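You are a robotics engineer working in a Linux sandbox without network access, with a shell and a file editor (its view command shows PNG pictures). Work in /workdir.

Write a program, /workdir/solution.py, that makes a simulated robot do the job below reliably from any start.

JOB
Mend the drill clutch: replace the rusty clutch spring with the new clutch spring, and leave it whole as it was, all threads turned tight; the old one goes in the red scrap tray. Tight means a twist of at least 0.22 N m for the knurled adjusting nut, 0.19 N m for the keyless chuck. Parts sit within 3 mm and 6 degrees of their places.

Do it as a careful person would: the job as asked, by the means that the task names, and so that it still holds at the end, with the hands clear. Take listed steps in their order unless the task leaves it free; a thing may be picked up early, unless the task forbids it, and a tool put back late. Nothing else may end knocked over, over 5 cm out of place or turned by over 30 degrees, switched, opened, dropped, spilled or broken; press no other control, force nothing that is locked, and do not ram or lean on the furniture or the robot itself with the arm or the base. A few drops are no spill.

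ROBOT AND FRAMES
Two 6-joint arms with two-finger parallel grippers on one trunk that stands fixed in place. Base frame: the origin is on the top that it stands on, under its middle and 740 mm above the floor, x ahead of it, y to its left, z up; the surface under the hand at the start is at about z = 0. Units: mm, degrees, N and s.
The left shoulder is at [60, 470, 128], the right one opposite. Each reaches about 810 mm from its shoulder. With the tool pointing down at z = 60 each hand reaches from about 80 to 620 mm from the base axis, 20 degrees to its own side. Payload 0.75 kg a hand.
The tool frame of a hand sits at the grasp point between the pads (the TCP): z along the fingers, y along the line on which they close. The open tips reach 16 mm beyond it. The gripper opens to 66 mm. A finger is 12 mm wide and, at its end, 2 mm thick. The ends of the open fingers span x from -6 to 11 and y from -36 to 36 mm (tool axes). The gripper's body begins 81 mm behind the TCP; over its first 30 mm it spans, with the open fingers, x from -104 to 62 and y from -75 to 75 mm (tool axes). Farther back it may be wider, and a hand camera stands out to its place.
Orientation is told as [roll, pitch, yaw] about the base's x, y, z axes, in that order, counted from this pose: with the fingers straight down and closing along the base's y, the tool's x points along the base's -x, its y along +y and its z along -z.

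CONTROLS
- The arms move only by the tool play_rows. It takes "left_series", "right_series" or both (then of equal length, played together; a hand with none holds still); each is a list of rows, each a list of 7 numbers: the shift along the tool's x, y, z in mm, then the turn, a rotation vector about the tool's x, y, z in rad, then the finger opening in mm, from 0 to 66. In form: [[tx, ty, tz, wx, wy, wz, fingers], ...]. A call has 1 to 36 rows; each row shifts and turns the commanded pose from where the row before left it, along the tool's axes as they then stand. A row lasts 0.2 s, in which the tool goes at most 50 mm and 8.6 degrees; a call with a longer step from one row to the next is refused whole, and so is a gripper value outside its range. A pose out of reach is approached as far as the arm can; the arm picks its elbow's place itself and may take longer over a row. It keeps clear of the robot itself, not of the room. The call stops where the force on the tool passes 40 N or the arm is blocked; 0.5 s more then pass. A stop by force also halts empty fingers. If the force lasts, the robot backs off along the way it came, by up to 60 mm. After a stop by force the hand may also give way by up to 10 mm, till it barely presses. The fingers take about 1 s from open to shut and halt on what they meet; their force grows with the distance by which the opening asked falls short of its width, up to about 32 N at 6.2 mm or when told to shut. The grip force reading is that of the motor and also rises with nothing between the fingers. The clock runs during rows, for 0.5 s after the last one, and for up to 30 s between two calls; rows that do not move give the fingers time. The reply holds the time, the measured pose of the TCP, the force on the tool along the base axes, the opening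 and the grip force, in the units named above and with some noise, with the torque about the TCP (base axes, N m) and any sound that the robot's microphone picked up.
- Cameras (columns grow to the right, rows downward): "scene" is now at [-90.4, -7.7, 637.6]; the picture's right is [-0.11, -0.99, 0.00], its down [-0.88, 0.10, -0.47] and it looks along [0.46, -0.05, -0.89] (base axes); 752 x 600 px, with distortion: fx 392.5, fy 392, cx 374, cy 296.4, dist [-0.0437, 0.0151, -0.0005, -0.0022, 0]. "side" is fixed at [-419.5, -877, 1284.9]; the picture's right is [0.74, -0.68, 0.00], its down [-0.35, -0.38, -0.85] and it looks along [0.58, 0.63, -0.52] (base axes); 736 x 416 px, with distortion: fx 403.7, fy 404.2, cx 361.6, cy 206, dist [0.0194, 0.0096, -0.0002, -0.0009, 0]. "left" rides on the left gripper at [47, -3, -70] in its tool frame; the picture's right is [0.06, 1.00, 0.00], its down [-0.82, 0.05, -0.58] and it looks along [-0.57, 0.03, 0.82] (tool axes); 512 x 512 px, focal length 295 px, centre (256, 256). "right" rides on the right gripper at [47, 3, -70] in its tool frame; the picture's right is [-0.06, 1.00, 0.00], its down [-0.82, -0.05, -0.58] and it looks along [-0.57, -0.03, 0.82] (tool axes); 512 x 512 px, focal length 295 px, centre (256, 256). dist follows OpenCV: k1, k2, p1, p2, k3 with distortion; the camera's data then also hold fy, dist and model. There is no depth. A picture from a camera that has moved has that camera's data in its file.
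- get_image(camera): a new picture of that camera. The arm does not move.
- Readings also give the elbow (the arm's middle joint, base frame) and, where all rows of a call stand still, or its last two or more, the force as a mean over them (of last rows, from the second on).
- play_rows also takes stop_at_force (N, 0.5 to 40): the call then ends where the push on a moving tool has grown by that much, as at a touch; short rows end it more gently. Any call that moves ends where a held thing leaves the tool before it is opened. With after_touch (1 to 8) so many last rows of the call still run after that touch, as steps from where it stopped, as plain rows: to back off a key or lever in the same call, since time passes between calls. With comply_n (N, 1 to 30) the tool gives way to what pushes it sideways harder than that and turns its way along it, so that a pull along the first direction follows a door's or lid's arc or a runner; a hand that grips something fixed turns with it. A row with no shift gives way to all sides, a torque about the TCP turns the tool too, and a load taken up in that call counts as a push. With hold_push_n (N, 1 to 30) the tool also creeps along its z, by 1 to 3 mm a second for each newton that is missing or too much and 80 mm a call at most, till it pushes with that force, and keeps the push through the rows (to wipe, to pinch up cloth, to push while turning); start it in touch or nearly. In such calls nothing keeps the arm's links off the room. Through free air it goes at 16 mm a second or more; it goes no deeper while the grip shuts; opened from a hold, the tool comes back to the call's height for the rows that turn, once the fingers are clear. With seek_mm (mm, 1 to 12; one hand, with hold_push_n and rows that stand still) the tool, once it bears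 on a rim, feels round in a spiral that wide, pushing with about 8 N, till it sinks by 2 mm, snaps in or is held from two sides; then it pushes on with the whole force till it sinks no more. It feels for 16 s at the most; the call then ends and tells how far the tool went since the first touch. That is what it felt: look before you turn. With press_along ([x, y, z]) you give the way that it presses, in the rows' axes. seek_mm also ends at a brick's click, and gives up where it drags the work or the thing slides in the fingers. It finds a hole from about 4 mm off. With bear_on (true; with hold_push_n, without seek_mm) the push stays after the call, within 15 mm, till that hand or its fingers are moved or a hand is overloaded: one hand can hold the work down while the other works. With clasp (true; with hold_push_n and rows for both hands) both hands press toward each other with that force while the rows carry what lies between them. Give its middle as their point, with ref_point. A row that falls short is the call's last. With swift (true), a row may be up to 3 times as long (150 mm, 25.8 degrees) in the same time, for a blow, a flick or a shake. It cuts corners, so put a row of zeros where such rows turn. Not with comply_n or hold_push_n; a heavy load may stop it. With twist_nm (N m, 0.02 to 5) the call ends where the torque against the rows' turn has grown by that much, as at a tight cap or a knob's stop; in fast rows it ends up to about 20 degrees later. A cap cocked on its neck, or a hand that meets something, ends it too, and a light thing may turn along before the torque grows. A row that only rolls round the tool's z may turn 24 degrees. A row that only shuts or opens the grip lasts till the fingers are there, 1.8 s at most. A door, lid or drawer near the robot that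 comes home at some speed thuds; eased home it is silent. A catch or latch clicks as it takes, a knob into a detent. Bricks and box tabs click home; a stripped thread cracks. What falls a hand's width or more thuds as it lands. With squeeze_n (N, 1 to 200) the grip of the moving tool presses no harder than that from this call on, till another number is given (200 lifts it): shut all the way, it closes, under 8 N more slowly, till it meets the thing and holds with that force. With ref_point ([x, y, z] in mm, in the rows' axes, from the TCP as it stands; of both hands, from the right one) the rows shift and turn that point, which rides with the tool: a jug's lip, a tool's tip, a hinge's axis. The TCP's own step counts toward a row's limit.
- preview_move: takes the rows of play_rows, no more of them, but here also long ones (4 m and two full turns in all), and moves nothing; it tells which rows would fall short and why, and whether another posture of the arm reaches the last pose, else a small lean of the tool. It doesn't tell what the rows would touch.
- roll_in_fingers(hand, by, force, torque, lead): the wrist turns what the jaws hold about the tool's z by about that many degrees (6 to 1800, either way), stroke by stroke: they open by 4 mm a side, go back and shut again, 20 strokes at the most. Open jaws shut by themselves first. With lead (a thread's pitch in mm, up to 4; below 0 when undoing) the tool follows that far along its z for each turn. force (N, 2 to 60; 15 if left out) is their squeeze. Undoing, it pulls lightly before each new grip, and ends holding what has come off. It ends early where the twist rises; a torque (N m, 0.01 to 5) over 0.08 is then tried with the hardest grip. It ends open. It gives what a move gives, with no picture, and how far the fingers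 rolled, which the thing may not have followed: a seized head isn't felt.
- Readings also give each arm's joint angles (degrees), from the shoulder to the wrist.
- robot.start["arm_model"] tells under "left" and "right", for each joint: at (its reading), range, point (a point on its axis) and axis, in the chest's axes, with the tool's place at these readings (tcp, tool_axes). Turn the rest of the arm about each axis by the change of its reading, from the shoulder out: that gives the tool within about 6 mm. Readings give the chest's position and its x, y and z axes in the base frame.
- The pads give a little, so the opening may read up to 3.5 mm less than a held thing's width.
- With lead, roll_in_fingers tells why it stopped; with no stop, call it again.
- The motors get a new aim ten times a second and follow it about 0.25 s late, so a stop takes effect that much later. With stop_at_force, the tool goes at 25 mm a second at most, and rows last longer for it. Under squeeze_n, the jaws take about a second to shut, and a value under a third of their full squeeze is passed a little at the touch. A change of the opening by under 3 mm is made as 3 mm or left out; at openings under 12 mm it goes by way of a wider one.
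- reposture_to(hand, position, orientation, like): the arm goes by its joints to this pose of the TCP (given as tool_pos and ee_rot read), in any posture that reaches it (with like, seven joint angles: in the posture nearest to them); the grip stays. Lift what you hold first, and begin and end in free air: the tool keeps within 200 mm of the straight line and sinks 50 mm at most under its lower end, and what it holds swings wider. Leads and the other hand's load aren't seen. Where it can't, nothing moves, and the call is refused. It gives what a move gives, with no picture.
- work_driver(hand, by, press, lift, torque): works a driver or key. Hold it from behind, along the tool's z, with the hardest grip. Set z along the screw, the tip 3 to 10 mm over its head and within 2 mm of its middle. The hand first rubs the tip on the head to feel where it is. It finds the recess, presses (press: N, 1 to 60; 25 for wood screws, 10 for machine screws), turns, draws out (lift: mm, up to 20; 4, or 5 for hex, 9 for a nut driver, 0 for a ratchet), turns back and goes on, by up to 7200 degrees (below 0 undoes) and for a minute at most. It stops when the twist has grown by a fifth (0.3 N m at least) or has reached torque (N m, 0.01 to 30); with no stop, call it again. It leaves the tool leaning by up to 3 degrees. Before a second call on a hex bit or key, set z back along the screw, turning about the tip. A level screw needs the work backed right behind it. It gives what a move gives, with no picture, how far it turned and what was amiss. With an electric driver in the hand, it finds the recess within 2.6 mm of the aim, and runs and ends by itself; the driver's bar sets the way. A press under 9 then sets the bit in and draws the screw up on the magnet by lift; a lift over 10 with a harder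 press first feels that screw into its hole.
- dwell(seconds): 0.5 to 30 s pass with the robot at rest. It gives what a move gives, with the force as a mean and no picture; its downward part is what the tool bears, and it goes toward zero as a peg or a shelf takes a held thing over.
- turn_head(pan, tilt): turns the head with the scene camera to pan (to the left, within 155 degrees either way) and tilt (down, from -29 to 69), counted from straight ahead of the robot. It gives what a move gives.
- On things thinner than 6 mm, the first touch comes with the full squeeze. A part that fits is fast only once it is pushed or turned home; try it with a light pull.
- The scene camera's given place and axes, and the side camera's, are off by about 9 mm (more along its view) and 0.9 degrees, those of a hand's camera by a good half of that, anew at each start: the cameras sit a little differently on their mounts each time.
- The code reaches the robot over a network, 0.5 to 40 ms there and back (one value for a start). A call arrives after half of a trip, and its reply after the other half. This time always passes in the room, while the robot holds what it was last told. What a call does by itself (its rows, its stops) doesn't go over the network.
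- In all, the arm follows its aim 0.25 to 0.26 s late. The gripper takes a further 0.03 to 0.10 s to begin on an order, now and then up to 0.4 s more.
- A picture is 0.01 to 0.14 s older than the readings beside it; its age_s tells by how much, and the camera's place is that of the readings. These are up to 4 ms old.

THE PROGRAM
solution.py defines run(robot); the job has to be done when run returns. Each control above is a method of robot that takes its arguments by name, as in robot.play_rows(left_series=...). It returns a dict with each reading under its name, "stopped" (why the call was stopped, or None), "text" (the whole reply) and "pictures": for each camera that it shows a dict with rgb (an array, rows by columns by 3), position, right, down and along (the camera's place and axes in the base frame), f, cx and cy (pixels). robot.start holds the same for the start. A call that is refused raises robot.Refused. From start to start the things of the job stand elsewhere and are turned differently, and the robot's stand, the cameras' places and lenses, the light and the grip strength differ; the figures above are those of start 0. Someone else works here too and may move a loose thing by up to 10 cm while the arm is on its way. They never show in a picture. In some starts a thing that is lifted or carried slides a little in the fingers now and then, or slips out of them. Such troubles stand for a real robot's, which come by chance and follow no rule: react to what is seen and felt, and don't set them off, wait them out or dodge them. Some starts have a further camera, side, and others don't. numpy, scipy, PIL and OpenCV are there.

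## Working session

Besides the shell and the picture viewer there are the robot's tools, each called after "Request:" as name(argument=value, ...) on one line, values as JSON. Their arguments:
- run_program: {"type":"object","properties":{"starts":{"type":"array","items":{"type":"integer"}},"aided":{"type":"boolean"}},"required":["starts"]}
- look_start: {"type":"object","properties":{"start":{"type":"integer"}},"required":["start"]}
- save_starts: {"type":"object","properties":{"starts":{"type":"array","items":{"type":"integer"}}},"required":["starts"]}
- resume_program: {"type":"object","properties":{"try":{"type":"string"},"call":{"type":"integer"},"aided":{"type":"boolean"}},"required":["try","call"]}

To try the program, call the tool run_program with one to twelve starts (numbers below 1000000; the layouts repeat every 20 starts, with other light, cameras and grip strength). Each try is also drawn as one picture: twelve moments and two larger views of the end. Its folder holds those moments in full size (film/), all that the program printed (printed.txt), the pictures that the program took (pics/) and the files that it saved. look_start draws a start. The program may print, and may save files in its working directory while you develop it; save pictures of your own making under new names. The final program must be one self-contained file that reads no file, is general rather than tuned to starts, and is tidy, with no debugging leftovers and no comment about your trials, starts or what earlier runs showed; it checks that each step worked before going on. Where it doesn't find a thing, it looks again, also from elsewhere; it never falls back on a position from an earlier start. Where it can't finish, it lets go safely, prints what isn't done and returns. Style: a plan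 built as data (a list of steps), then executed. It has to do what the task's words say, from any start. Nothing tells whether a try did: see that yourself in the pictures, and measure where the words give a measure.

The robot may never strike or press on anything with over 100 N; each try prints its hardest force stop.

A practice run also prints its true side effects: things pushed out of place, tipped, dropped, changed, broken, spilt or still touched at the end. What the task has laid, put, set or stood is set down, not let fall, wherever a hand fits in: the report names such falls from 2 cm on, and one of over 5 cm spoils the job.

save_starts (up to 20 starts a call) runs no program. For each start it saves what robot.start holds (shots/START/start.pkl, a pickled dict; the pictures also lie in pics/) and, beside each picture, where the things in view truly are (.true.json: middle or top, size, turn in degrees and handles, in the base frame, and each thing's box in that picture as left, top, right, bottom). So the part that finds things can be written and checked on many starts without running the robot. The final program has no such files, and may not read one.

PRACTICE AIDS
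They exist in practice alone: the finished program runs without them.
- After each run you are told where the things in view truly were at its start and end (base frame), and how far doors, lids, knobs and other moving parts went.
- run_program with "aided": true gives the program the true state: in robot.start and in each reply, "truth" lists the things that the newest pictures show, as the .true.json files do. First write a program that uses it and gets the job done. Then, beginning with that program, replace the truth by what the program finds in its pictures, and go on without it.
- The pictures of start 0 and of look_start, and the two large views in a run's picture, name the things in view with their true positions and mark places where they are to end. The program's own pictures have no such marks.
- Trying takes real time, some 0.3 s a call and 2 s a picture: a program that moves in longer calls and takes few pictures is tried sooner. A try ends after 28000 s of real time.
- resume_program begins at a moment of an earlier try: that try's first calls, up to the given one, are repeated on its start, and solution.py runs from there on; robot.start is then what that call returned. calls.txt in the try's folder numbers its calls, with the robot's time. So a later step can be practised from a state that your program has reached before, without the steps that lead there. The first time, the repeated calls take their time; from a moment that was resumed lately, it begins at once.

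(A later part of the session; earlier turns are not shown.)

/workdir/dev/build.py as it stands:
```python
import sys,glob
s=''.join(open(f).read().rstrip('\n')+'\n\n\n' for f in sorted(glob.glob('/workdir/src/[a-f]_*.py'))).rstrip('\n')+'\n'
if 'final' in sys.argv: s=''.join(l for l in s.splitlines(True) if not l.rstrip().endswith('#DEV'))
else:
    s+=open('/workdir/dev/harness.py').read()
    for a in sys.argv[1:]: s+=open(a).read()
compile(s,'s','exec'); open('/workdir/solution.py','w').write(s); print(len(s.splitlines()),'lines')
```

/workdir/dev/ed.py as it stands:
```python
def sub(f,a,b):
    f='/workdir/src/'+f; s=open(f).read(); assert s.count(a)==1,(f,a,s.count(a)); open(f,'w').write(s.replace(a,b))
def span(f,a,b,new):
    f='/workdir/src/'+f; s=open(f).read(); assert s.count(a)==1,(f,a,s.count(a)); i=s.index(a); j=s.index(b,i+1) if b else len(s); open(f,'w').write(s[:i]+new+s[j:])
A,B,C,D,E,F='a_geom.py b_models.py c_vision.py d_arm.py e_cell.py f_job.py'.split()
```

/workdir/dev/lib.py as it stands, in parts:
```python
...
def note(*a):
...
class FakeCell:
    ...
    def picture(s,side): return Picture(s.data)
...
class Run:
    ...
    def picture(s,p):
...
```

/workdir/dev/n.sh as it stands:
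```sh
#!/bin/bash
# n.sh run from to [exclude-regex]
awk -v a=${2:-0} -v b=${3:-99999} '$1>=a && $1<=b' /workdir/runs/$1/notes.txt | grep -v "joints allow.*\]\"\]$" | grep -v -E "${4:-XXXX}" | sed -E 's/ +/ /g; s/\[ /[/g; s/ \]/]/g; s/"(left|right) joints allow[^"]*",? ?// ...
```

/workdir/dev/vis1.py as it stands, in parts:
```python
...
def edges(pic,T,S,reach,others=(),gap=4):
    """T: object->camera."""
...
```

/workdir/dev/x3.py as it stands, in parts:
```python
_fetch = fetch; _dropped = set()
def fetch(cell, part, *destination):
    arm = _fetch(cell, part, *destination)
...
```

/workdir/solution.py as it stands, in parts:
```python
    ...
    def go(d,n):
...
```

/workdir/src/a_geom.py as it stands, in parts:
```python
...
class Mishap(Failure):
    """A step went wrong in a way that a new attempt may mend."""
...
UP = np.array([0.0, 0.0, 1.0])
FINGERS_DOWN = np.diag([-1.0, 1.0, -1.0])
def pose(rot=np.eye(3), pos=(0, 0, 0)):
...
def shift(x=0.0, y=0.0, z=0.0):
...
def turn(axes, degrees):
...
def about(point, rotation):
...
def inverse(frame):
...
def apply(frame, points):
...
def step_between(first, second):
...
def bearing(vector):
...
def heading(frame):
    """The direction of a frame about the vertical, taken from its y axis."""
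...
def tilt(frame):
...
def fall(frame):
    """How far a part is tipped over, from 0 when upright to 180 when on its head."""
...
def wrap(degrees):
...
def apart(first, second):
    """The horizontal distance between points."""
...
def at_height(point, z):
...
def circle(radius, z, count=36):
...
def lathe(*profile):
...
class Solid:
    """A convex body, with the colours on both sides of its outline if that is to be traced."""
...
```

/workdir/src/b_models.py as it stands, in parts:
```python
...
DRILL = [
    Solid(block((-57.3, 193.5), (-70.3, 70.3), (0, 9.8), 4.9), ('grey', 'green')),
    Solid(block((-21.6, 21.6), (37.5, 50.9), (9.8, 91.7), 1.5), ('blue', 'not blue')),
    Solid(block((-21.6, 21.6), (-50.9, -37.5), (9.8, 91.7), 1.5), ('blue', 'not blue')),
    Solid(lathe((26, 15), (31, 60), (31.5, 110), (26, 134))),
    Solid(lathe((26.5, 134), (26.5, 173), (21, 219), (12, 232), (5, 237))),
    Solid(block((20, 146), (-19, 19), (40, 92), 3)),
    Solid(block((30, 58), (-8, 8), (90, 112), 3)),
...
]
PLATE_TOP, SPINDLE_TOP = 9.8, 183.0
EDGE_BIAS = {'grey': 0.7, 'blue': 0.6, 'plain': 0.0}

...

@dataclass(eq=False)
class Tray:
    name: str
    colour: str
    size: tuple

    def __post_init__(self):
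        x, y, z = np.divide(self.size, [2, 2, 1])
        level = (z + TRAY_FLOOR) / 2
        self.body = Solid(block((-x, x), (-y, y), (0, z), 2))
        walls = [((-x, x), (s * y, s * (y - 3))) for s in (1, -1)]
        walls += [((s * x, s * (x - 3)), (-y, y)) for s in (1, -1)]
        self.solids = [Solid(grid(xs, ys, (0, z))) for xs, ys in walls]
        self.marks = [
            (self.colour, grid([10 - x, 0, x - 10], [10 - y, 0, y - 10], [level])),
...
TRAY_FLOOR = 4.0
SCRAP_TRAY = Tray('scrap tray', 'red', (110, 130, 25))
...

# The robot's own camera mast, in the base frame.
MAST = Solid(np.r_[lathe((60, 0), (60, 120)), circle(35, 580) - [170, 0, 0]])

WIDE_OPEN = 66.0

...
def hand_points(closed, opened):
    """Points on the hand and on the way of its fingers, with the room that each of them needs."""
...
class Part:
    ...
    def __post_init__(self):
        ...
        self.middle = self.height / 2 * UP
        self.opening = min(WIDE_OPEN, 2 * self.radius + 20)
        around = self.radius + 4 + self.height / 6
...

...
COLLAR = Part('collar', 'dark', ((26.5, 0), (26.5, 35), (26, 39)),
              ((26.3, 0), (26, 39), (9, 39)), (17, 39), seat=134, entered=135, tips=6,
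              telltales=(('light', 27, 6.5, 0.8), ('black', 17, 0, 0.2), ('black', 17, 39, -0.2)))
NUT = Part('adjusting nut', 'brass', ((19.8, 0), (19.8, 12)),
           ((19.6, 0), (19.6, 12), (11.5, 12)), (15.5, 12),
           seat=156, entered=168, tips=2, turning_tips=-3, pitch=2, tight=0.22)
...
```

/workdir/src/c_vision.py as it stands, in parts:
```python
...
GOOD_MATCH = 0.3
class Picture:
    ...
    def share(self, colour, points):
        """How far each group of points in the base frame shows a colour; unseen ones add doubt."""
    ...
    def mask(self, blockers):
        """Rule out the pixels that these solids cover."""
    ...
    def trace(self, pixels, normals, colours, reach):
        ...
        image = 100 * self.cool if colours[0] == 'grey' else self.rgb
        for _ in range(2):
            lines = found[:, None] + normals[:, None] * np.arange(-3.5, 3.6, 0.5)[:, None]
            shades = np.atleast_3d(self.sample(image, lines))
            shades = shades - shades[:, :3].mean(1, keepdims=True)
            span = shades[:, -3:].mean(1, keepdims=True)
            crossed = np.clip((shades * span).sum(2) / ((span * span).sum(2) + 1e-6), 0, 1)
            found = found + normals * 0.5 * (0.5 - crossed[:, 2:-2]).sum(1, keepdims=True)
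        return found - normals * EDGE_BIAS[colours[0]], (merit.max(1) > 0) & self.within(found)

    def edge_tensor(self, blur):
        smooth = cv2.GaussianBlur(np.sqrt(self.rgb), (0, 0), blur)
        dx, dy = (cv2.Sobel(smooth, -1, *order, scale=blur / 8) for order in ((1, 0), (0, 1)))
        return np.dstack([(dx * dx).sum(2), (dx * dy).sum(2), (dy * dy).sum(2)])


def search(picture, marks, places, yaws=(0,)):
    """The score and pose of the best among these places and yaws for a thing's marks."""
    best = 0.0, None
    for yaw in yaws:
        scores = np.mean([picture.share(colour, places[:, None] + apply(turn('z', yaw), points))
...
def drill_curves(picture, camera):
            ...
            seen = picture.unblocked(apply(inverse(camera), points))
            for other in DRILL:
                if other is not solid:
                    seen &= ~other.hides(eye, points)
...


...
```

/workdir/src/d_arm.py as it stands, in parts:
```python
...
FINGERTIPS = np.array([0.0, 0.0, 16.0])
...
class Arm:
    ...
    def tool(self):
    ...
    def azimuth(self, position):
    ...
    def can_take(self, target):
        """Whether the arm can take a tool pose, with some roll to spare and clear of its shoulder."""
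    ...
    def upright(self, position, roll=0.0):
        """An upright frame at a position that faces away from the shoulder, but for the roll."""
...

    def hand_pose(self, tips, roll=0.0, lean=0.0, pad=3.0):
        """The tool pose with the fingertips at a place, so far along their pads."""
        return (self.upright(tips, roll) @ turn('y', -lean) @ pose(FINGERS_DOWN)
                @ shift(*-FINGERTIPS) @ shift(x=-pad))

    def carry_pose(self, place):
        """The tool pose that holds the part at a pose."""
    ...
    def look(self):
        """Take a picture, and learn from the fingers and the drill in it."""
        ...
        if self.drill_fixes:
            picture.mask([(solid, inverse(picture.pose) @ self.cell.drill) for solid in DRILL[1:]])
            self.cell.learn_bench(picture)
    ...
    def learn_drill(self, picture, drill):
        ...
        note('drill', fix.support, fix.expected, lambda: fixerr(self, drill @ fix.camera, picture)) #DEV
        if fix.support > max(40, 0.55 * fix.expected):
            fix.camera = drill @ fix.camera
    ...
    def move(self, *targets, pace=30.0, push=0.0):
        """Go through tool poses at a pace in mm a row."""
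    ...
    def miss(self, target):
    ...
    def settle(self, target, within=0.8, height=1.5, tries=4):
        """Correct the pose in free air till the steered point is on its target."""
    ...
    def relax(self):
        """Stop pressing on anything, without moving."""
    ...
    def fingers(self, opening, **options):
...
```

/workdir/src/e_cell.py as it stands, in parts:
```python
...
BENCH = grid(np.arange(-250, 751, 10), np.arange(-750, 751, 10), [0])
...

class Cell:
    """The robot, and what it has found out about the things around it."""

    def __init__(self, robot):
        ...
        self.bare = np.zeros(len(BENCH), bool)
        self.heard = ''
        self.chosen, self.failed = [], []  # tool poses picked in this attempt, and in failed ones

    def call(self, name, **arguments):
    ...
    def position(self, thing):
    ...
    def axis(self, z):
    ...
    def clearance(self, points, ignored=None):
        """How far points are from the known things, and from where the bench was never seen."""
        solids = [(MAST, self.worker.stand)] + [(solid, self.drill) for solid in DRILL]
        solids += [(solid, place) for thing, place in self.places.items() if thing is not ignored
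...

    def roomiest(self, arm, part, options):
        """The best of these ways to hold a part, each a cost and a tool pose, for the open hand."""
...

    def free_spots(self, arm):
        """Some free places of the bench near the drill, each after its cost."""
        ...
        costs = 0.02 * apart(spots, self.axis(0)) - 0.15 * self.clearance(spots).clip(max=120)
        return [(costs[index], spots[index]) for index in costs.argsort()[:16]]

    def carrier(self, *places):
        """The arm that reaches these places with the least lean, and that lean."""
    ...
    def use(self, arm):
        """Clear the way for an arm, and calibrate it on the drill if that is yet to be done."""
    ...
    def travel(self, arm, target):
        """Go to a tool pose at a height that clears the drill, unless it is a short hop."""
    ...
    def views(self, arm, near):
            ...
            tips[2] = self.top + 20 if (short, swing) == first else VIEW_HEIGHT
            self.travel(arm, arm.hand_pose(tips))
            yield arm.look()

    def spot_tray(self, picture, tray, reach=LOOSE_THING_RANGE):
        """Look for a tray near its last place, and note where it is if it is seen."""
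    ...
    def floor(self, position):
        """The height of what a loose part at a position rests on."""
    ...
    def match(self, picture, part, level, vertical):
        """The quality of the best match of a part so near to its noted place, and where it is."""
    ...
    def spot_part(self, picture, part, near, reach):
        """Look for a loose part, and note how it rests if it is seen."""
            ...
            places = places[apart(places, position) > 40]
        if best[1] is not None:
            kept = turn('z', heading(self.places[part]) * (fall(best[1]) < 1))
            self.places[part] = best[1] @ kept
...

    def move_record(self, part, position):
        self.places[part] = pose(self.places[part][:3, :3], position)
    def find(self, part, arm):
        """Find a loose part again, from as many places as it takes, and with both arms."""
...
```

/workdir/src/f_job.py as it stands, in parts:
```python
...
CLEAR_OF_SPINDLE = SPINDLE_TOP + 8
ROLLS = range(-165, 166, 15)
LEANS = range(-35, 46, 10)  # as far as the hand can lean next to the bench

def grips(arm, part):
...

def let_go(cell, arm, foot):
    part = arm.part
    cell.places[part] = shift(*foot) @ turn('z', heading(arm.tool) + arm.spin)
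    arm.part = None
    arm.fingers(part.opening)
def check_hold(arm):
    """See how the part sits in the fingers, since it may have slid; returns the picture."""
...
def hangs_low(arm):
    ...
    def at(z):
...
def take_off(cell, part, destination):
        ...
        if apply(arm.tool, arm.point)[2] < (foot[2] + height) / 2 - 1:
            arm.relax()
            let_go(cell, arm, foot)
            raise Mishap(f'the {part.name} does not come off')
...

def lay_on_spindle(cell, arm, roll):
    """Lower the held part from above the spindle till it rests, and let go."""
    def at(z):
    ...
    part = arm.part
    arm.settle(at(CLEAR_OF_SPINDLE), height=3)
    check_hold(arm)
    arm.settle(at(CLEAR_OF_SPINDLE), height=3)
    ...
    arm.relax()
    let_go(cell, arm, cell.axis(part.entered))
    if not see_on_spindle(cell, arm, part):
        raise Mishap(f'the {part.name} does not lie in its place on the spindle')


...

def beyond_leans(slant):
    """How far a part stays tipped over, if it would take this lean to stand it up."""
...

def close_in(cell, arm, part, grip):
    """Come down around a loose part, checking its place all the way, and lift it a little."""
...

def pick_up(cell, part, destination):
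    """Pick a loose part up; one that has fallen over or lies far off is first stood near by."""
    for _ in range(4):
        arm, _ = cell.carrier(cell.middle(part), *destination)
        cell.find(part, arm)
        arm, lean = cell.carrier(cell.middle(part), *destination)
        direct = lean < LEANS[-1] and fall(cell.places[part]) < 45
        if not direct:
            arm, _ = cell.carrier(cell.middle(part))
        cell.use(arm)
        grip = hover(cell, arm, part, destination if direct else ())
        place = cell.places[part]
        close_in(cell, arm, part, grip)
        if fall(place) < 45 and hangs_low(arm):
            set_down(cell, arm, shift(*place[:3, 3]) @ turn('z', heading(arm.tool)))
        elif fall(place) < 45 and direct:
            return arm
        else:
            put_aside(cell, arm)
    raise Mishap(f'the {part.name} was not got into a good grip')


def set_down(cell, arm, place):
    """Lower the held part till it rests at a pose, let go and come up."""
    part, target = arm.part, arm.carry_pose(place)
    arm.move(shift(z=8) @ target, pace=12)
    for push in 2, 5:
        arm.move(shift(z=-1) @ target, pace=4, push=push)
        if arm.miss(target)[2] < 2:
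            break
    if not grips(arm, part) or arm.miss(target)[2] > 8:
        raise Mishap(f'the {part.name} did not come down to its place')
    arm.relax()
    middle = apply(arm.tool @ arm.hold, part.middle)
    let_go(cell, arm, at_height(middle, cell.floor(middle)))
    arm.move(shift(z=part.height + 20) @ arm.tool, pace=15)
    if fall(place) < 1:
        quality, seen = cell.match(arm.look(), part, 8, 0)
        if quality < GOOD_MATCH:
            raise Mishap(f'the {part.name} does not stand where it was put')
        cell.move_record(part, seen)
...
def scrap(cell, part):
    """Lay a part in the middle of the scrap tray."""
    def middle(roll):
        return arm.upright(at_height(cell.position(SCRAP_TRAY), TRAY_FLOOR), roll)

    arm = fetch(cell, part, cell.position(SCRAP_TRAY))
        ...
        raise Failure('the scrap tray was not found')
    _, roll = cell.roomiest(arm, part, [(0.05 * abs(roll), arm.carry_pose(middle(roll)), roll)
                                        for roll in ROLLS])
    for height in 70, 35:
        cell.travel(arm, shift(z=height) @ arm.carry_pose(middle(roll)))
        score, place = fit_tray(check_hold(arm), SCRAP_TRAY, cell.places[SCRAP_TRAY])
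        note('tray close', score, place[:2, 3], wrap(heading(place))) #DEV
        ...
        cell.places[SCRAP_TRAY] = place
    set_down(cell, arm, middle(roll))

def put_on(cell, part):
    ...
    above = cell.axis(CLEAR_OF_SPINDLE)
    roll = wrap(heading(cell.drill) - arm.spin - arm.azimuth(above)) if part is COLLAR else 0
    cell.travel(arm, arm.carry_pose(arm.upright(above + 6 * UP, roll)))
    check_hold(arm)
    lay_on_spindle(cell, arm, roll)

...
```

View /workdir/pics/a.png

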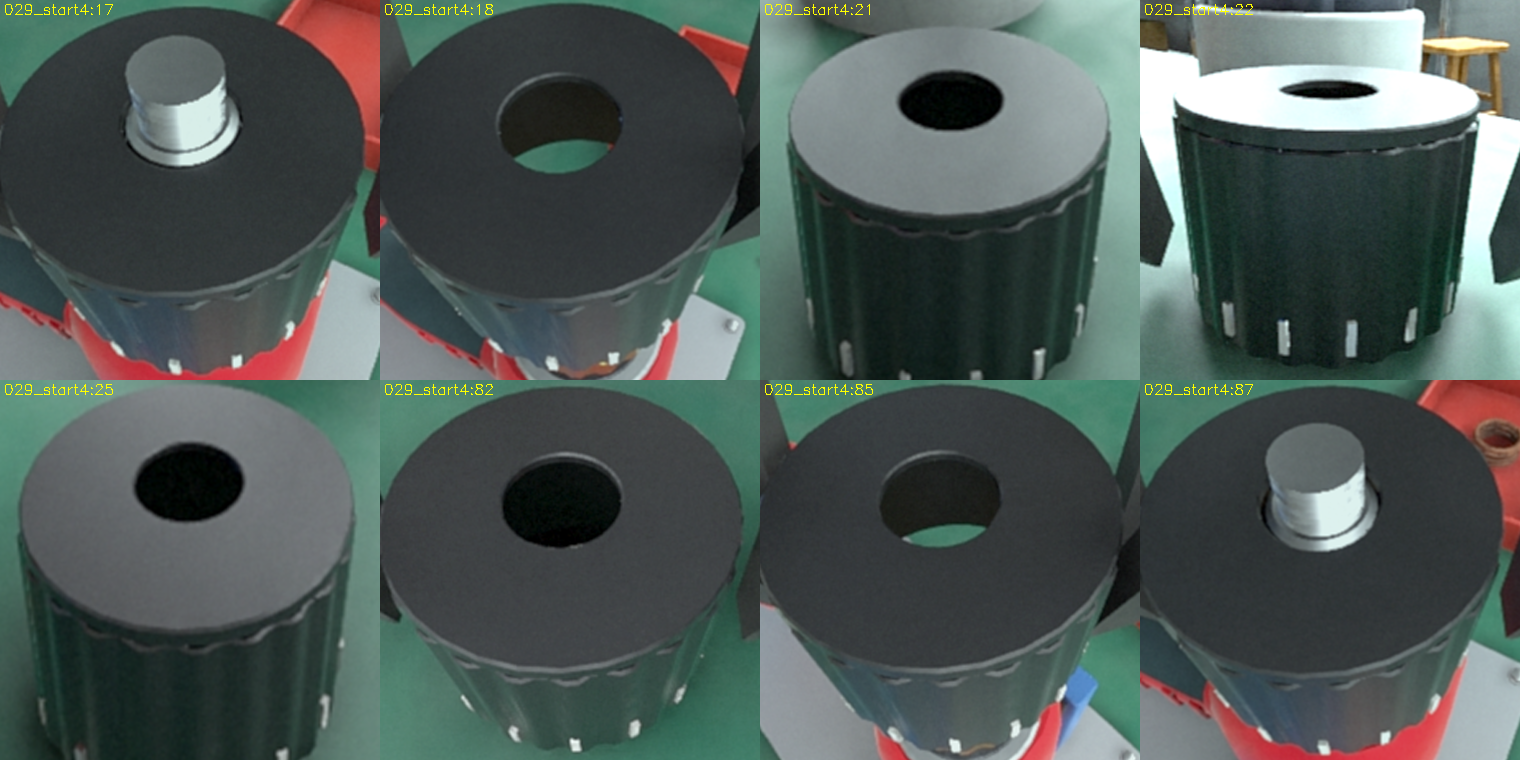

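```bash
cd /workdir; cat > /tmp/e4.py <<'EOF'
import sys; sys.path.insert(0,'/workdir/dev')
from ed import *
sub(B,"""    Solid(lathe((26.5, 134), (26.5, 173), (21, 219), (12, 232), (5, 237))),
""","""    Solid(lathe((21, 134), (7, 183))),
""")
sub(B,"PLATE_TOP, SPINDLE_TOP = 9.8, 183.0\n","""CLUTCH = Solid(lathe((26.5, 134), (26.5, 173), (21, 219), (12, 232), (5, 237)))
PLATE_TOP, SPINDLE_TOP = 9.8, 183.0
""")
span(B,"# The robot's own camera mast","WIDE_OPEN = ","""# The foot of the robot's camera mast, and the mast with the space under it, in the base frame.
MAST = [Solid(lathe((50, 0), (50, 120)) - [10, 0, 0]),
        Solid(np.r_[lathe((28, 0), (28, 120)) - [10, 0, 0], lathe((28, 0), (28, 580)) - [170, 0, 0]])]

""")
sub(C,"            for other in DRILL:\n","            for other in *DRILL, CLUTCH:\n")
sub(D,"            picture.mask([(solid, inverse(picture.pose) @ self.cell.drill) for solid in DRILL[1:]])","""            drill = inverse(picture.pose) @ self.cell.drill
            picture.mask([(solid, drill) for solid in (*DRILL[1:], CLUTCH)])""")
sub(D,"if fix.support > max(40, 0.55 * fix.expected):","if fix.support > 0.55 * fix.expected + (10 if len(self.drill_fixes) > 2 else 20):")
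sub(D,'''    def hand_pose(self, tips, roll=0.0, lean=0.0, pad=3.0):
        """The tool pose with the fingertips at a place, so far along their pads."""
        return (self.upright(tips, roll) @ turn('y', -lean) @ pose(FINGERS_DOWN)
                @ shift(*-FINGERTIPS) @ shift(x=-pad))
''','''    def hand_pose(self, tips, roll=0.0, lean=0.0, pad=3.0):
        """The tool pose with the fingertips at a place, so far along their pads or lower edges."""
        return (self.upright(tips, roll) @ turn('y', -lean) @ pose(FINGERS_DOWN)
                @ shift(*-FINGERTIPS) @ shift(x=-pad - lean / 8))
''')
sub(E,"solids = [(MAST, self.worker.stand)] + [(solid, self.drill) for solid in DRILL]","""solids = [(solid, self.worker.stand) for solid in MAST]
        solids += [(solid, self.drill) for solid in DRILL]""")
span(E,"    def roomiest(self, arm, part, options):","    def free_spots",'''    def room(self, tools, part=None):
        """How many times the room that it needs the open hand has at these poses around a part."""
        widths = (2 * part.radius, part.opening) if part else (0, WIDE_OPEN)
        points, needed = np.split(hand_points(*widths), [3], axis=1)
        hands = np.array([apply(tool, points) for tool in tools])
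        above_bench = np.where(points[:, 2] < -50, hands[..., 2], np.inf)
        return (np.minimum(self.clearance(hands, part), above_bench) / needed.T).min(1)

    def roomiest(self, part, ways):
        """The best of these ways to hold a part, by cost, room and what has already failed."""
        room = self.room([way.tool for way in ways], part)
        costs = [way.cost for way in ways] - 10 * room.clip(max=3)
        for failed in self.failed:
            costs += [15 * way.resembles(failed) for way in ways]
        for index in costs.argsort():
            way = ways[index]
            if room[index] >= 1 and way.arm.can_take(way.tool):
                note('roomiest', way.arm.side, way.cost, room[index], apply(way.tool, FINGERTIPS), 'roll', wrap(heading(way.tool) - way.arm.azimuth(way.tool[:3, 3])), 'lean', -np.degrees(np.arcsin(way.tool[2, 0])), 'fall', fall(way.place)) #DEV
                self.chosen.append(way)
                return way
        raise Mishap(f'the hands find no room at the {part.name}')

''')
sub(E,"# tool poses picked in this attempt, and in failed ones","# the ways picked in this attempt, and in failed ones")
sub(E,'''class Cell:
''','''@dataclass(eq=False)
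class Way:
    """A way for an arm to hold a part: the tool's pose and the part's."""
    cost: float
    arm: Arm
    tool: np.ndarray
    place: np.ndarray

    def resembles(self, other):
        return np.linalg.norm(step_between(self.tool, other.tool) * np.repeat([1, 80], 3)) < 40


class Cell:
''')
sub(E,"costs.argsort()[:16]]","costs.argsort()[:12]]")
sub(E,'''            self.travel(arm, arm.hand_pose(tips))
            yield arm.look()

    def spot_tray''','''            if self.room([arm.hand_pose(tips)])[0] > 1.5:
                self.travel(arm, arm.hand_pose(tips))
                yield arm.look()

    def spot_tray''')
span(E,"        if best[1] is not None:\n            kept","    def move_record",'''        place, noted = best[1], self.places[part]
        if place is None:
            return False
        if not part.telltales and place[:3, 2] @ noted[:3, 2] < -0.05:
            place = place @ part.turned_over
        self.places[part] = place @ turn('z', heading(noted) * (fall(place) < 1))
        note('found', part.name, best[0], self.middle(part), fall(place), bearing(place[:3, 2])) #DEV
        return True

''')
sub(B,"        self.opening = min(WIDE_OPEN","        self.turned_over = about(self.middle, turn('y', 180))\n        self.opening = min(WIDE_OPEN")
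sub(E,"        self.heard = ''\n        self.chosen","        self.heard = ''\n        self.tumbled = set()  # the parts that have fallen at some time\n        self.chosen")
# job
sub(F,"LEANS = range(-35, 46, 10)","LEANS = range(-40, 51, 10)")
sub(F,'''def let_go(cell, arm, foot):
    part = arm.part
    cell.places[part] = shift(*foot) @ turn('z', heading(arm.tool) + arm.spin)
''','''def let_go(cell, arm, foot, tipped=0.0):
    """Open the fingers, and note how the part is left."""
    part = arm.part
    cell.places[part] = (shift(*foot) @ turn('z', heading(arm.tool)) @ part.resting(tipped)
                         @ turn('z', arm.spin))
''')
span(F,'def beyond_leans(slant):','def close_in(','''def tipped_by(arm, place):
    """How far the held part is tipped along the hand at this pose."""
    return np.degrees(np.arctan2(np.cross(place[:3, 1], UP) @ place[:3, 2], place[2, 2]))


def carrying_leans(arm, destination):
    """The leans of a grip with which an arm can take a part to where it is to go."""
    least = max(map(arm.lean_for, destination), default=0)
    return least, min(max(least, 32), LEANS[-1])


def ways_to_lift(arm, part, place, destination):
    """Grips on a part that stands; those that serve for carrying it on are cheaper."""
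    tips = apply(place, part.tips * UP)
    least, most = carrying_leans(arm, destination)
    return [Way(0.05 * abs(roll) + 0.4 * lean + 25 * (not least <= lean <= most)
                + 0.01 * apart(tips, arm.shoulder), arm, arm.hand_pose(tips, roll, lean), place)
            for roll, lean in product(ROLLS, {min(least, most), *range(0, LEANS[-1], 8)})]


def ways_to_right(arm, part, place):
    """Grips across a part that has fallen over, the cheaper the more upright they can get it."""
    middle = apply(place, part.middle)
    ground = at_height(middle, apply(place, part.body.vertices)[:, 2].min())
    tips = at_height(middle, max(middle[2] - 8, ground[2] + 2))
    toward = bearing(place[:3, 2]) - arm.azimuth(middle)
    stances = [(wrap(toward), 90), (wrap(toward + 180), -90)]
    if fall(place) > 135:
        stances = product(ROLLS, [180])
    return [Way(0.05 * abs(roll) + 0.02 * apart(tips, arm.shoulder)
                + 1.5 * np.abs(wrap(lean + tipped - np.array(LEANS))).min(),
                arm, arm.hand_pose(tips, roll, lean), arm.upright(ground, roll) @ part.resting(tipped))
            for (roll, tipped), lean in product(stances, LEANS)]


def hover(cell, part, destination):
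    """Choose how to grip a loose part, and bring the open hand over it till the view agrees."""
    for _ in range(4):
        place = cell.places[part]
        way = cell.roomiest(part, [way for arm in cell.arms for way in (
            ways_to_lift(arm, part, place, destination) if fall(place) < 45
            else ways_to_right(arm, part, place))])
        cell.use(way.arm)
        way.arm.fingers(WIDE_OPEN)
        top = apply(place, part.body.vertices)[:, 2].max()
        cell.travel(way.arm, shift(z=top + 25 - apply(way.tool, FINGERTIPS)[2]) @ way.tool)
        if not cell.spot_part(way.arm.look(), part, cell.middle(part), 24):
            raise Mishap(f'the {part.name} is no longer where it was')
        moved = cell.middle(part) - apply(place, part.middle)
        if place[:3, 2] @ cell.places[part][:3, 2] > 0.985 and np.hypot(*moved[:2]) < 15:
            cell.places[part] = shift(*moved) @ way.place
            return way
    raise Mishap(f'it is not clear how the {part.name} lies')


''')
span(F,'def pick_up(cell','def fetch(','''def pick_up(cell, part, destination):
    """Pick a loose part up; one that has fallen over or lies badly is first stood near by."""
    for _ in range(6):
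        cell.find(part, cell.carrier(cell.middle(part), *destination)[0])
        way = hover(cell, part, destination)
        arm, place = way.arm, cell.places[part]
        close_in(cell, arm, part, inverse(way.place) @ way.tool)
        least, most = carrying_leans(arm, destination)
        if fall(place) < 45 and hangs_low(arm):
            set_down(cell, arm, shift(*place[:3, 3]) @ turn('z', heading(arm.tool)))
        elif fall(place) < 45 and least - 6 < arm.slant < most + 6:
            return arm
        else:
            put_aside(cell, arm)
    raise Mishap(f'the {part.name} was not got into a good grip')


def set_down(cell, arm, place):
    """Lower the held part till it rests at a pose, let go and come up."""
    part, target = arm.part, arm.carry_pose(place)
    arm.move(shift(z=8) @ target, pace=12)
    for push in 2, 5:
        arm.move(shift(z=-1) @ target, pace=4, push=push)
        if arm.miss(target)[2] < 2:
            break
    if not grips(arm, part) or arm.miss(target)[2] > 8:
        raise Mishap(f'the {part.name} did not come down to its place')
    arm.relax()
    middle = apply(arm.tool @ arm.hold, part.middle)
    let_go(cell, arm, at_height(middle, cell.floor(middle)), tipped_by(arm, place))
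    arm.move(shift(z=part.height + 20) @ arm.tool, pace=15)
    if fall(place) < 1:
        quality, seen = cell.match(arm.look(), part, 8, 0)
        if quality < GOOD_MATCH:
            raise Mishap(f'the {part.name} does not stand where it was put')
        cell.move_record(part, seen)


def put_aside(cell, arm):
    """Set the held part down on a free place of the bench, as upright as the hand can get it."""
    part, ways = arm.part, []
    tilts = sorted(wrap(arm.slant - np.array(LEANS)), key=abs)[:3]
    if LEANS[0] < arm.slant < LEANS[-1]:
        tilts = [0, *tilts[1:]] if tilt(arm.tool) > 35 else [0]
    for (cost, spot), roll, tipped in product(cell.free_spots(arm), range(-90, 91, 30), tilts):
        place = arm.upright(spot, roll) @ part.resting(tipped)
        ways.append(Way(cost + 0.05 * abs(roll) + 1.5 * abs(tipped), arm, arm.carry_pose(place), place))
    way = cell.roomiest(part, ways)
    spot = at_height(apply(way.place, part.middle), 0)
    cell.travel(arm, shift(z=45) @ way.tool)
    if check_hold(arm).share('not green', spot + circle(part.radius + 12, 0)) > 0.45:
        cell.bare[apart(BENCH, spot) < 50] = False
        raise Mishap(f'the place for the {part.name} is no longer free')
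    set_down(cell, arm, way.place)


''')
sub(F,'''    _, roll = cell.roomiest(arm, part, [(0.05 * abs(roll), arm.carry_pose(middle(roll)), roll)
                                        for roll in ROLLS])
    for height in 70, 35:
        cell.travel(arm, shift(z=height) @ arm.carry_pose(middle(roll)))
''','''    places = {roll: arm.upright(middle(), roll) for roll in ROLLS}
    way = cell.roomiest(part, [Way(0.05 * abs(roll), arm, arm.carry_pose(place), place)
                               for roll, place in places.items()])
    for height in 70, 35:
        cell.travel(arm, arm.carry_pose(pose(way.place[:3, :3], middle() + height * UP)))
''')
sub(F,'''    def middle(roll):
        return arm.upright(at_height(cell.position(SCRAP_TRAY), TRAY_FLOOR), roll)
''','''    def middle():
        return at_height(cell.position(SCRAP_TRAY), TRAY_FLOOR)
''')
sub(F,"    set_down(cell, arm, middle(roll))","    set_down(cell, arm, pose(way.place[:3, :3], middle()))")
span(F,'''    arm.settle(at(CLEAR_OF_SPINDLE), height=3)
    check_hold(arm)''','''    arm.relax()
    let_go(cell, arm, cell.axis(part.entered))''','''    for _ in range(2):
        arm.settle(at(CLEAR_OF_SPINDLE), height=3)
        check_hold(arm)
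        arm.settle(at(CLEAR_OF_SPINDLE), height=3)
        arm.move(at(part.entered + 6), pace=6)
        arm.settle(at(part.entered + 6), height=3, tries=2)
        for push in 2, 5:
            arm.move(at(part.entered - 2), pace=4, push=push)
            above = apply(arm.tool, arm.point)[2] - part.entered
            if above < 2.5 and not part.pitch:
                break
        if above < 2.5 and (above > -4 or not part.pitch):
            break
        arm.move(at(CLEAR_OF_SPINDLE + 4), pace=6)
    else:
        if above < 0:
            turn_over(cell, arm)
        raise Mishap(f'the {part.name} did not find its place on the spindle')
''')
sub(F,'''def lay_on_spindle(''','''def turn_over(cell, arm):
    """Put aside a part that slides past its thread since a fall, noting that it is on its head."""
    part = arm.part
    if part in cell.tumbled and not part.telltales:
        put_aside(cell, arm)
        cell.places[part] = cell.places[part] @ part.turned_over


def lay_on_spindle(''')
sub(F,'''    if not see_on_spindle(cell, arm, part):
        raise Mishap(f'the {part.name} does not lie in its place on the spindle')
''','''    if not see_on_spindle(cell, arm, part):
        raise Mishap(f'the {part.name} does not lie in its place on the spindle')
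''')
sub(F,'''            let_go(cell, arm, cell.axis(part.entered))
            if apart(foot''','''            let_go(cell, arm, cell.axis(part.entered))
            cell.tumbled.add(part)
            if apart(foot''')
sub(F,'''    roll = wrap(heading(cell.drill) - arm.spin - arm.azimuth(above)) if part is COLLAR else 0
''','''    roll = wrap(heading(cell.drill) - arm.spin - arm.azimuth(above))
    if part is not COLLAR or not arm.can_take(arm.carry_pose(arm.upright(above, roll))):
        roll = 0
''')
sub(F,'''def tipped_by(arm, place):
    """How far the held part is tipped along the hand at this pose."""''','''def tipping(place):
    """How far a part is tipped about its level y axis, either way."""''')
sub(F,"tipped_by(arm, place))","tipping(place))")
EOF
python3 /tmp/e4.py; python3 dev/build.py dev/x3.py; cd dev; python3 - <<'EOF'
from lib import *
for t in 0,30,-100,170: print(tipping(turn('z',70)@NUT.resting(t)))
EOF
```

```text
1830 lines
0.0
29.999999999999996
-100.0
170.0
```

```bash
cd /workdir; python3 - <<'EOF'
import sys; sys.path.insert(0,'/workdir/dev')
from ed import *
sub(F,'''    if LEANS[0] < arm.slant < LEANS[-1]:
        tilts = [0, *tilts[1:]] if tilt(arm.tool) > 35 else [0]
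''','''    if LEANS[0] < arm.slant < LEANS[-1]:
        tilts[0] = 0
''')
EOF
cat > dev/x4.py <<'EOF'

_park = park
def park2(cell, part):
    _park(cell, part)
    cell.tumbled.add(part); cell.places[part] = cell.places[part] @ part.turned_over; note('FLIPPING')
    PLAN[5] = PLAN[5][0], _park, part
    perform(cell, _park, part)
PLAN[5] = PLAN[5][0], park2, NUT
EOF
python3 dev/build.py dev/x4.py
```

```text
1825 lines
```

Request:
run_program(starts=[1,2,6,8], aided=true)

```text
start 1: the program ran to its end; ended at 844 s after 606 calls; force stops 0; side effects: none; picture: runs/032_start1/film.png
truly, at the start (base frame, mm): clutch spring middle [220.0, 87.0, 12.0], turned -72.0 degrees; clutch collar middle [280.0, -100.0, 154.0], turned -90.0 degrees; keyless chuck middle [280.0, -100.0, 206.0], turned -90.0 degrees; red scrap tray top [290.0, -300.0, 4.0], turned -90.0 degrees; scrap tray middle [290.0, -300.0, 13.0], turned -90.0 degrees
truly, at the end (base frame, mm): clutch spring middle [281.0, -101.0, 148.0], turned -58.0 degrees; clutch collar middle [280.0, -100.0, 154.0], turned -89.0 degrees; keyless chuck middle [280.0, -100.0, 206.0], turned 54.0 degrees; rusty clutch spring middle [289.0, -302.0, 12.0], turned -113.0 degrees; red scrap tray top [290.0, -300.0, 4.0], turned -90.0 degrees; scrap tray middle [290.0, -300.0, 13.0], turned -90.0 degrees
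Setback: the adjusting nut does not lie in its place on the spindle.
Setback: the adjusting nut does not lie in its place on the spindle.
Setback: the adjusting nut did not find its place on the spindle.
The new spring is in, the drill is whole and tight, and the old spring is scrapped.
clock 844.1 calls 606 pics 120 cpu 54

start 2: the program ran to its end; ended at 1021 s after 676 calls; force stops 1, the hardest at 47 N; side effects: none; picture: runs/032_start2/film.png
truly, at the start (base frame, mm): clutch spring middle [220.0, 258.0, 12.0], turned -108.0 degrees; clutch collar middle [180.0, 100.0, 154.0], turned -90.0 degrees; keyless chuck middle [180.0, 100.0, 206.0], turned -90.0 degrees; red scrap tray top [190.0, -100.0, 4.0], turned -90.0 degrees; leaflet middle [454.0, 416.0, 133.0], turned -91.0 degrees; spares tray middle [220.0, 258.0, 6.0], turned -108.0 degrees
truly, at the end (base frame, mm): clutch spring middle [180.0, 101.0, 148.0], turned -175.0 degrees; clutch collar middle [180.0, 100.0, 154.0], turned -90.0 degrees; keyless chuck middle [180.0, 100.0, 206.0], turned 26.0 degrees; rusty clutch spring middle [192.0, -96.0, 12.0], turned -155.0 degrees; red scrap tray top [190.0, -100.0, 4.0], turned -90.0 degrees; leaflet middle [454.0, 416.0, 133.0], turned -91.0 degrees; spares tray middle [220.0, 258.0, 6.0], turned -108.0 degrees
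Setback: the fingers missed the adjusting nut.
Setback: the place for the adjusting nut is no longer free.
Setback: the adjusting nut is no longer where it was.
Setback: the adjusting nut did not find its place on the spindle.
The new spring is in, the drill is whole and tight, and the old spring is scrapped.
clock 1020.5 calls 676 pics 136 cpu 62

start 6: the program ran to its end; ended at 1029 s after 717 calls; force stops 1, the hardest at 40 N; side effects: none; picture: runs/032_start6/film.png
truly, at the start (base frame, mm): clutch spring middle [128.0, 177.0, 12.0], turned -117.0 degrees; clutch collar middle [130.0, -50.0, 154.0], turned -90.0 degrees; keyless chuck middle [130.0, -50.0, 206.0], turned -90.0 degrees; red scrap tray top [140.0, -250.0, 4.0], turned -90.0 degrees; leaflet middle [408.0, 240.0, 133.0], turned -106.0 degrees; scrap tray middle [140.0, -250.0, 13.0], turned -90.0 degrees
truly, at the end (base frame, mm): clutch spring middle [129.0, -50.0, 148.0], turned -154.0 degrees; clutch collar middle [130.0, -50.0, 154.0], turned -90.0 degrees; keyless chuck middle [130.0, -50.0, 206.0], turned 35.0 degrees; rusty clutch spring middle [139.0, -250.0, 12.0], turned -85.0 degrees; red scrap tray top [140.0, -250.0, 4.0], turned -90.0 degrees; leaflet middle [408.0, 240.0, 133.0], turned -106.0 degrees
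Setback: the adjusting nut is no longer where it was.
Setback: the adjusting nut does not lie in its place on the spindle.
Setback: the adjusting nut does not lie in its place on the spindle.
Setback: the adjusting nut does not lie in its place on the spindle.
Setback: the adjusting nut did not find its place on the spindle.
Setback: the fingers slid off the adjusting nut.
The new spring is in, the drill is whole and tight, and the old spring is scrapped.
clock 1028.7 calls 717 pics 140 cpu 60

start 8: the program ran to its end; ended at 853 s after 581 calls; force stops 0; side effects: none; picture: runs/032_start8/film.png
truly, at the start (base frame, mm): clutch spring middle [407.0, 96.0, 12.0], turned -115.0 degrees; clutch collar middle [280.0, -100.0, 154.0], turned -90.0 degrees; keyless chuck middle [280.0, -100.0, 206.0], turned -90.0 degrees; red scrap tray top [290.0, -300.0, 4.0], turned -90.0 degrees; scrap tray middle [290.0, -300.0, 13.0], turned -90.0 degrees
truly, at the end (base frame, mm): clutch spring middle [279.0, -99.0, 148.0], turned -138.0 degrees; knurled adjusting nut middle [280.0, -100.0, 162.0], turned -66.0 degrees; clutch collar middle [280.0, -100.0, 154.0], turned -90.0 degrees; keyless chuck middle [280.0, -100.0, 206.0], turned 67.0 degrees; rusty clutch spring middle [288.0, -302.0, 12.0], turned -113.0 degrees; red scrap tray top [290.0, -300.0, 4.0], turned -90.0 degrees; scrap tray middle [290.0, -300.0, 13.0], turned -90.0 degrees
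Setback: the adjusting nut did not find its place on the spindle.
Setback: the adjusting nut is no longer where it was.
The new spring is in, the drill is whole and tight, and the old spring is scrapped.
clock 853.4 calls 581 pics 117 cpu 53
```

```bash
cd /workdir; for r in 032_start2 032_start6 032_start8; do grep "=====\|MISHAP\|FLIP\|stopped" runs/$r/notes.txt | cut -c1-150 | sed -n '6,30p' | grep -v "====="; done; grep -h "TRUTH knurled" runs/032_start2/notes.txt | awk '{print $1,$7,$8,$9,$13}' | awk '$5!=p{print} {p=$5}' | head -40 | tr '\n' ';'
```

```text
 227.2 c141 p21  FLIPPING
 355.9 c229 p43  TEXT ['stopped in row 1 (left hand): the force on the tool passed its limit at 47 N (the readings are from after the stop); the comma
 355.9 c229 p43  MISHAP the fingers missed the adjusting nut
 385.4 c247 p49  MISHAP the place for the adjusting nut is no longer free
 535.1 c338 p76  MISHAP the adjusting nut is no longer where it was
 633.4 c400 p92  MISHAP the adjusting nut did not find its place on the spindle
 975.1 c635 p134 TEXT ['stopped in row 17 (left hand): the torque grew by the amount asked; the commanded pose is now the measured one']
 975.1 c635 p134 roll left -160.45 -120.70 [168.7 113.2 187.5] [0. 0. 0. 0. 0. 0.] w 40.80 T -0.10 stopped in row 17 (left hand): the torque grew by t
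 279.8 c163 p28  FLIPPING
 446.7 c283 p64  MISHAP the adjusting nut is no longer where it was
 484.7 c319 p73  MISHAP the adjusting nut does not lie in its place on the spindle
 514.8 c352 p79  MISHAP the adjusting nut does not lie in its place on the spindle
 543.6 c384 p85  MISHAP the adjusting nut does not lie in its place on the spindle
 584.7 c422 p92  MISHAP the adjusting nut did not find its place on the spindle
 818.4 c574 p114 TEXT ['stopped in row 8 (left hand): the force on the tool passed its limit at 40 N (the readings are from after the stop); the comma
 818.4 c574 p114 roll left -160.05 64.80 [112.   -6.7 154.7] [0. 0. 0. 0. 0. 0.] w 16.10 T 0.21 stopped in row 8 (left hand): the force on the tool pa
 818.4 c574 p114 MISHAP the fingers slid off the adjusting nut
 228.8 c140 p21  FLIPPING
 441.9 c310 p70  MISHAP the adjusting nut did not find its place on the spindle
 452.5 c319 p73  MISHAP the adjusting nut is no longer where it was
109.5 nut [180.0, 100.0, tilt;
```

```bash
cd /workdir; W=190 dev/n.sh 032_start2 227 390 'drill [0-9]|finger fix|tray |spot|settle|move|resting|hold|fingers [56]' | cut -c1-150 | head -70; W=190 dev/n.sh 032_start6 805 830 'drill [0-9]|finger fix|tray |spot'
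```

```text
 227.2 c141 p21 match adjusting nut 0.70 [-49. 291.1 0.] [-49.1 291.5 0.]
 227.2 c141 p21 FLIPPING
 230.7 c144 p22 found adjusting nut 1.94 [-49.1 292. 6.] 180.00 0.00
 230.7 c144 p22 roomiest left 160.18 1.21 [-43. 292.6 7.1] roll 121.03 lean 40.00 fall 180.00
 240.1 c147 p23 found adjusting nut 1.76 [-53.1 293.5 6.] 180.00 0.00
 242.1 c150 p24 match adjusting nut 0.37 [-53.1 293.5 12.] [-53.6 293.3 12.]
 243.2 c152 p25 match adjusting nut 0.60 [-53.6 293.3 12.] [-49.5 293.5 9.1]
 247.9 c157 p25 TRUTH knurled adjusting nut [-28.0, 290.0, 6.0] [0.0, 12.0] tilt 0 yaw -57.00
 247.9 c157 p25 fingers 0 38.50 [-43.2 294.4 4.1]
 249.2 c158 p25 TRUTH knurled adjusting nut [-27.0, 291.0, 29.0] [22.0, 35.0] tilt 0 yaw -57.00
 249.2 c159 p26 roomiest left 160.69 1.63 [-69.9 267.4 16.6] roll 28.72 lean -30.00 fall 110.10
 257.6 c160 p26 TRUTH knurled adjusting nut [-51.0, 268.0, 119.0] [91.0, 147.0] tilt 71 yaw -169.00
 258.7 c161 p26 TRUTH knurled adjusting nut [-51.0, 267.0, 65.0] [37.0, 93.0] tilt 71 yaw -169.00
 260.5 c163 p27 TRUTH knurled adjusting nut [-50.0, 268.0, 32.0] [4.0, 60.0] tilt 71 yaw -169.00
 261.8 c164 p27 TRUTH knurled adjusting nut [-51.0, 267.0, 22.0] [-6.0, 50.0] tilt 71 yaw -169.00
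 262.5 c165 p27 TRUTH knurled adjusting nut [-50.0, 267.0, 22.0] [-6.0, 50.0] tilt 71 yaw -169.00
 263.6 c166 p27 TRUTH knurled adjusting nut [-50.0, 287.0, 6.0] [0.0, 12.0] tilt 0 yaw -150.00
 269.4 c170 p28 found adjusting nut 1.95 [-71. 288.1 6.] 180.00 0.00
 269.4 c170 p28 roomiest left 172.48 1.59 [-76.8 288.1 5.4] roll -60.51 lean 30.00 fall 180.00
 276.7 c172 p29 found adjusting nut 1.65 [-69.5 288.1 6.] 180.00 0.00
 278.7 c175 p30 match adjusting nut 0.64 [-69.5 288.1 12.] [-68.3 288.4 12.]
 279.8 c177 p31 match adjusting nut 0.67 [-68.3 288.4 12.] [-69.1 288.4 11.1]
 283.9 c182 p31 TRUTH knurled adjusting nut [-51.0, 286.0, 6.0] [0.0, 12.0] tilt 0 yaw -150.00
 283.9 c182 p31 fingers 0 38.50 [-74.9 287.9 4.7]
 285.3 c183 p31 TRUTH knurled adjusting nut [-51.0, 286.0, 32.0] [26.0, 38.0] tilt 0 yaw -150.00
 285.3 c184 p32 roomiest left 176.69 1.52 [-69.9 268.2 15.5] roll 28.80 lean -30.00 fall 120.76
 293.7 c185 p32 TRUTH knurled adjusting nut [-51.0, 268.0, 117.0] [90.0, 144.0] tilt 60 yaw -38.00
 294.8 c186 p32 TRUTH knurled adjusting nut [-53.0, 267.0, 68.0] [41.0, 95.0] tilt 60 yaw -38.00
 296.8 c188 p33 TRUTH knurled adjusting nut [-51.0, 267.0, 30.0] [3.0, 57.0] tilt 59 yaw -38.00
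 298.1 c189 p33 TRUTH knurled adjusting nut [-51.0, 267.0, 20.0] [-7.0, 47.0] tilt 60 yaw -38.00
 299.7 c191 p33 TRUTH knurled adjusting nut [-51.0, 283.0, 6.0] [0.0, 12.0] tilt 0 yaw -57.00
 305.5 c195 p34 found adjusting nut 1.93 [-72.3 283.8 6.] 180.00 0.00
 305.5 c195 p34 roomiest left 157.57 1.04 [-78.4 283.8 7.1] roll -60.96 lean 40.00 fall 180.00
 313.9 c197 p35 found adjusting nut 1.67 [-67.9 283.7 6.] 180.00 0.00
 315.9 c200 p36 match adjusting nut 0.61 [-67.9 283.7 12.] [-67. 284.1 12.]
 317.0 c202 p37 match adjusting nut 0.67 [-67. 284.1 12.] [-69.1 284.1 11.3]
 319.6 c204 p37 fingers 0 38.50 [-75.1 284.4 5.9]
 320.9 c205 p37 TRUTH knurled adjusting nut [-50.0, 283.0, 30.0] [24.0, 37.0] tilt 1 yaw -57.00
 320.9 c206 p38 roomiest left 160.71 1.55 [-69.9 267.8 15.7] roll 28.76 lean -30.00 fall 110.11
 329.4 c207 p38 TRUTH knurled adjusting nut [-51.0, 268.0, 219.0] [191.0, 247.0] tilt 70 yaw 13.00
 331.3 c208 p38 TRUTH knurled adjusting nut [-47.0, 270.0, 66.0] [38.0, 94.0] tilt 70 yaw 13.00
 333.1 c210 p39 TRUTH knurled adjusting nut [-50.0, 269.0, 30.0] [2.0, 59.0] tilt 71 yaw 13.00
 334.1 c211 p39 TRUTH knurled adjusting nut [-52.0, 267.0, 22.0] [-7.0, 50.0] tilt 71 yaw 13.00
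 334.8 c212 p39 TRUTH knurled adjusting nut [-52.0, 267.0, 21.0] [-8.0, 49.0] tilt 71 yaw 13.00
 335.7 c213 p39 TRUTH knurled adjusting nut [-53.0, 287.0, 6.0] [0.0, 12.0] tilt 0 yaw 39.00
 341.5 c217 p40 found adjusting nut 1.93 [-74.2 287.4 6.] 180.00 0.00
 341.5 c217 p40 roomiest left 172.53 1.31 [-80.1 287.5 5.4] roll -60.50 lean 30.00 fall 180.00
 348.8 c219 p41 found adjusting nut 1.61 [-72. 288.2 6.] 180.00 0.00
 350.8 c222 p42 match adjusting nut 0.64 [-72. 288.2 12.] [-71. 287.9 12.]
 351.9 c224 p43 match adjusting nut 0.66 [-71. 287.9 12.] [-72.7 287.8 10.4]
 355.9 c229 p43 TEXT ['stopped in row 1 (left hand): the force on the tool passed its limit at 47 N (the readings are from after the stop); the comman
 355.9 c229 p43 fingers 0 45.50 [-77.5 286.1 4.7]
 355.9 c229 p43 MISHAP the fingers missed the adjusting nut
 364.6 c233 p44 found adjusting nut 1.92 [-74.8 287.7 6.] 180.00 0.00
 364.6 c233 p44 roomiest left 170.29 1.04 [-75. 287.2 1.8] roll 14.60 lean -20.00 fall 180.00
 368.5 c235 p45 found adjusting nut 1.93 [-73.5 289. 6.] 180.00 0.00
 370.4 c238 p46 match adjusting nut 0.59 [-73.5 289. 12.] [-73.6 288.8 12.]
 371.6 c240 p47 match adjusting nut 0.64 [-73.6 288.8 12.] [-73.6 288.8 9.7]
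 374.1 c242 p47 fingers 0 38.50 [-73.5 288.3 0.1]
 375.4 c243 p47 TRUTH knurled adjusting nut [-52.0, 286.0, 30.0] [23.0, 36.0] tilt 0 yaw 39.00
 375.4 c244 p48 roomiest left 163.20 1.01 [-94.2 310.6 19.4] roll -61.98 lean 50.00 fall 110.85
 383.9 c245 p48 TRUTH knurled adjusting nut [-69.0, 311.0, 114.0] [86.0, 142.0] tilt 71 yaw -74.00
 385.4 c246 p48 TRUTH knurled adjusting nut [-71.0, 309.0, 67.0] [39.0, 95.0] tilt 70 yaw -72.00
 385.4 c247 p49 MISHAP the place for the adjusting nut is no longer free
 385.4 c247 p49 roomiest left 187.12 1.58 [251. 413.5 18.3] roll 91.70 lean 40.00 fall 125.66
 805.8 c564 p114 roll left -6.51 -4.30 [84.6 1.9 148.8] [0. -0.4 -0. 0. 0. -2.2] w 38.60 T 0.33
 806.8 c565 p114 roll left -8.01 -6.20 [84.5 2. 148.8] [0. -0.5 0. 0. -0.1 -1.8] w 38.60 T 0.32
 807.7 c566 p114 roll left -9.51 -7.70 [84.5 2. 148.8] [0. -0.5 0. 0.1 -0. -1.8] w 38.50 T 0.25
 808.6 c567 p114 roll left -11.01 -9.70 [84.6 2.1 148.9] [0. -0.4 -0.1 0.1 0.1 -1.3] w 38.60 T 0.17
 809.6 c568 p114 roll left -16.01 -13.30 [84.4 1.8 148.8] [0. -0.3 -0.4 -0. 0.3 -2.7] w 38.50 T 0.44
 810.5 c569 p114 roll left -17.51 -14.30 [84.4 1.8 148.8] [0. -0.3 -0.3 0. 0.3 -3.2] w 38.50 T 0.48
 811.5 c570 p114 fingers 59.60 59.50 [84.6 2.1 148.8]
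 814.0 c571 p114 roll left 160.00 159.70 [84.1 2.8 147.5] [0.1 -0.4 -0.4 0.1 0.4 0.3] w 59.50 T 0.05
 814.8 c572 p114 settle left [85.1 4. 154.3] miss [0.3 0. 1.3] [-0. 0.1 0. 0.1 -0. 0.1] trim [0. 0.4 0.2]
 816.0 c573 p114 fingers 0 38.90 [85.1 4.4 154.5]
 818.4 c574 p114 TEXT ['stopped in row 8 (left hand): the force on the tool passed its limit at 40 N (the readings are from after the stop); the commanded pose is now the measured one']
 818.4 c574 p114 roll left -160.05 64.80 [112. -6.7 154.7] [0. 0. 0. 0. 0. 0.] w 16.10 T 0.21 stopped in row 8 (left hand): the force on the tool passed its limit at 40 N (the readings are f
 818.4 c574 p114 MISHAP the fingers slid off the adjusting nut
 820.0 c575 p114 fingers 66.00 66.00 [100.5 -3.3 154.6]
 820.9 c576 p114 fingers 66.00 65.80 [300.1 -471.1 312.2]
 821.9 c577 p114 fingers 59.60 60.00 [99.9 -2.8 152.3]
 825.6 c579 p114 move left 12 [83.9 5. 198.7] miss [-0.6 3. 1.7] [-0. 0.6 -0.7 -0.1 -0.2 -0.3]
 826.5 c581 p115 settle left [84.6 1.1 197.8] miss [-0. -0.9 0.8] [0. 0.3 -0.4 0.1 0.5 0.1] trim [0. 0. 0.]
 828.1 c582 p115 move left 5 [84.4 2.6 156.3] miss [-0.2 0.6 3.3] [-0. 0.2 0.3 -0.1 -0.4 0.2]
 828.1 c583 p116 match adjusting nut 0.56 [84.5 3. 156.] [84.5 3. 155.3]
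 829.1 c584 p116 settle left [85. 2.1 152.1] miss [0.5 0.1 -0.9] [-0.1 0.1 -0.3 -0. 0.2 0.2] trim [0. 0. 0.]
```

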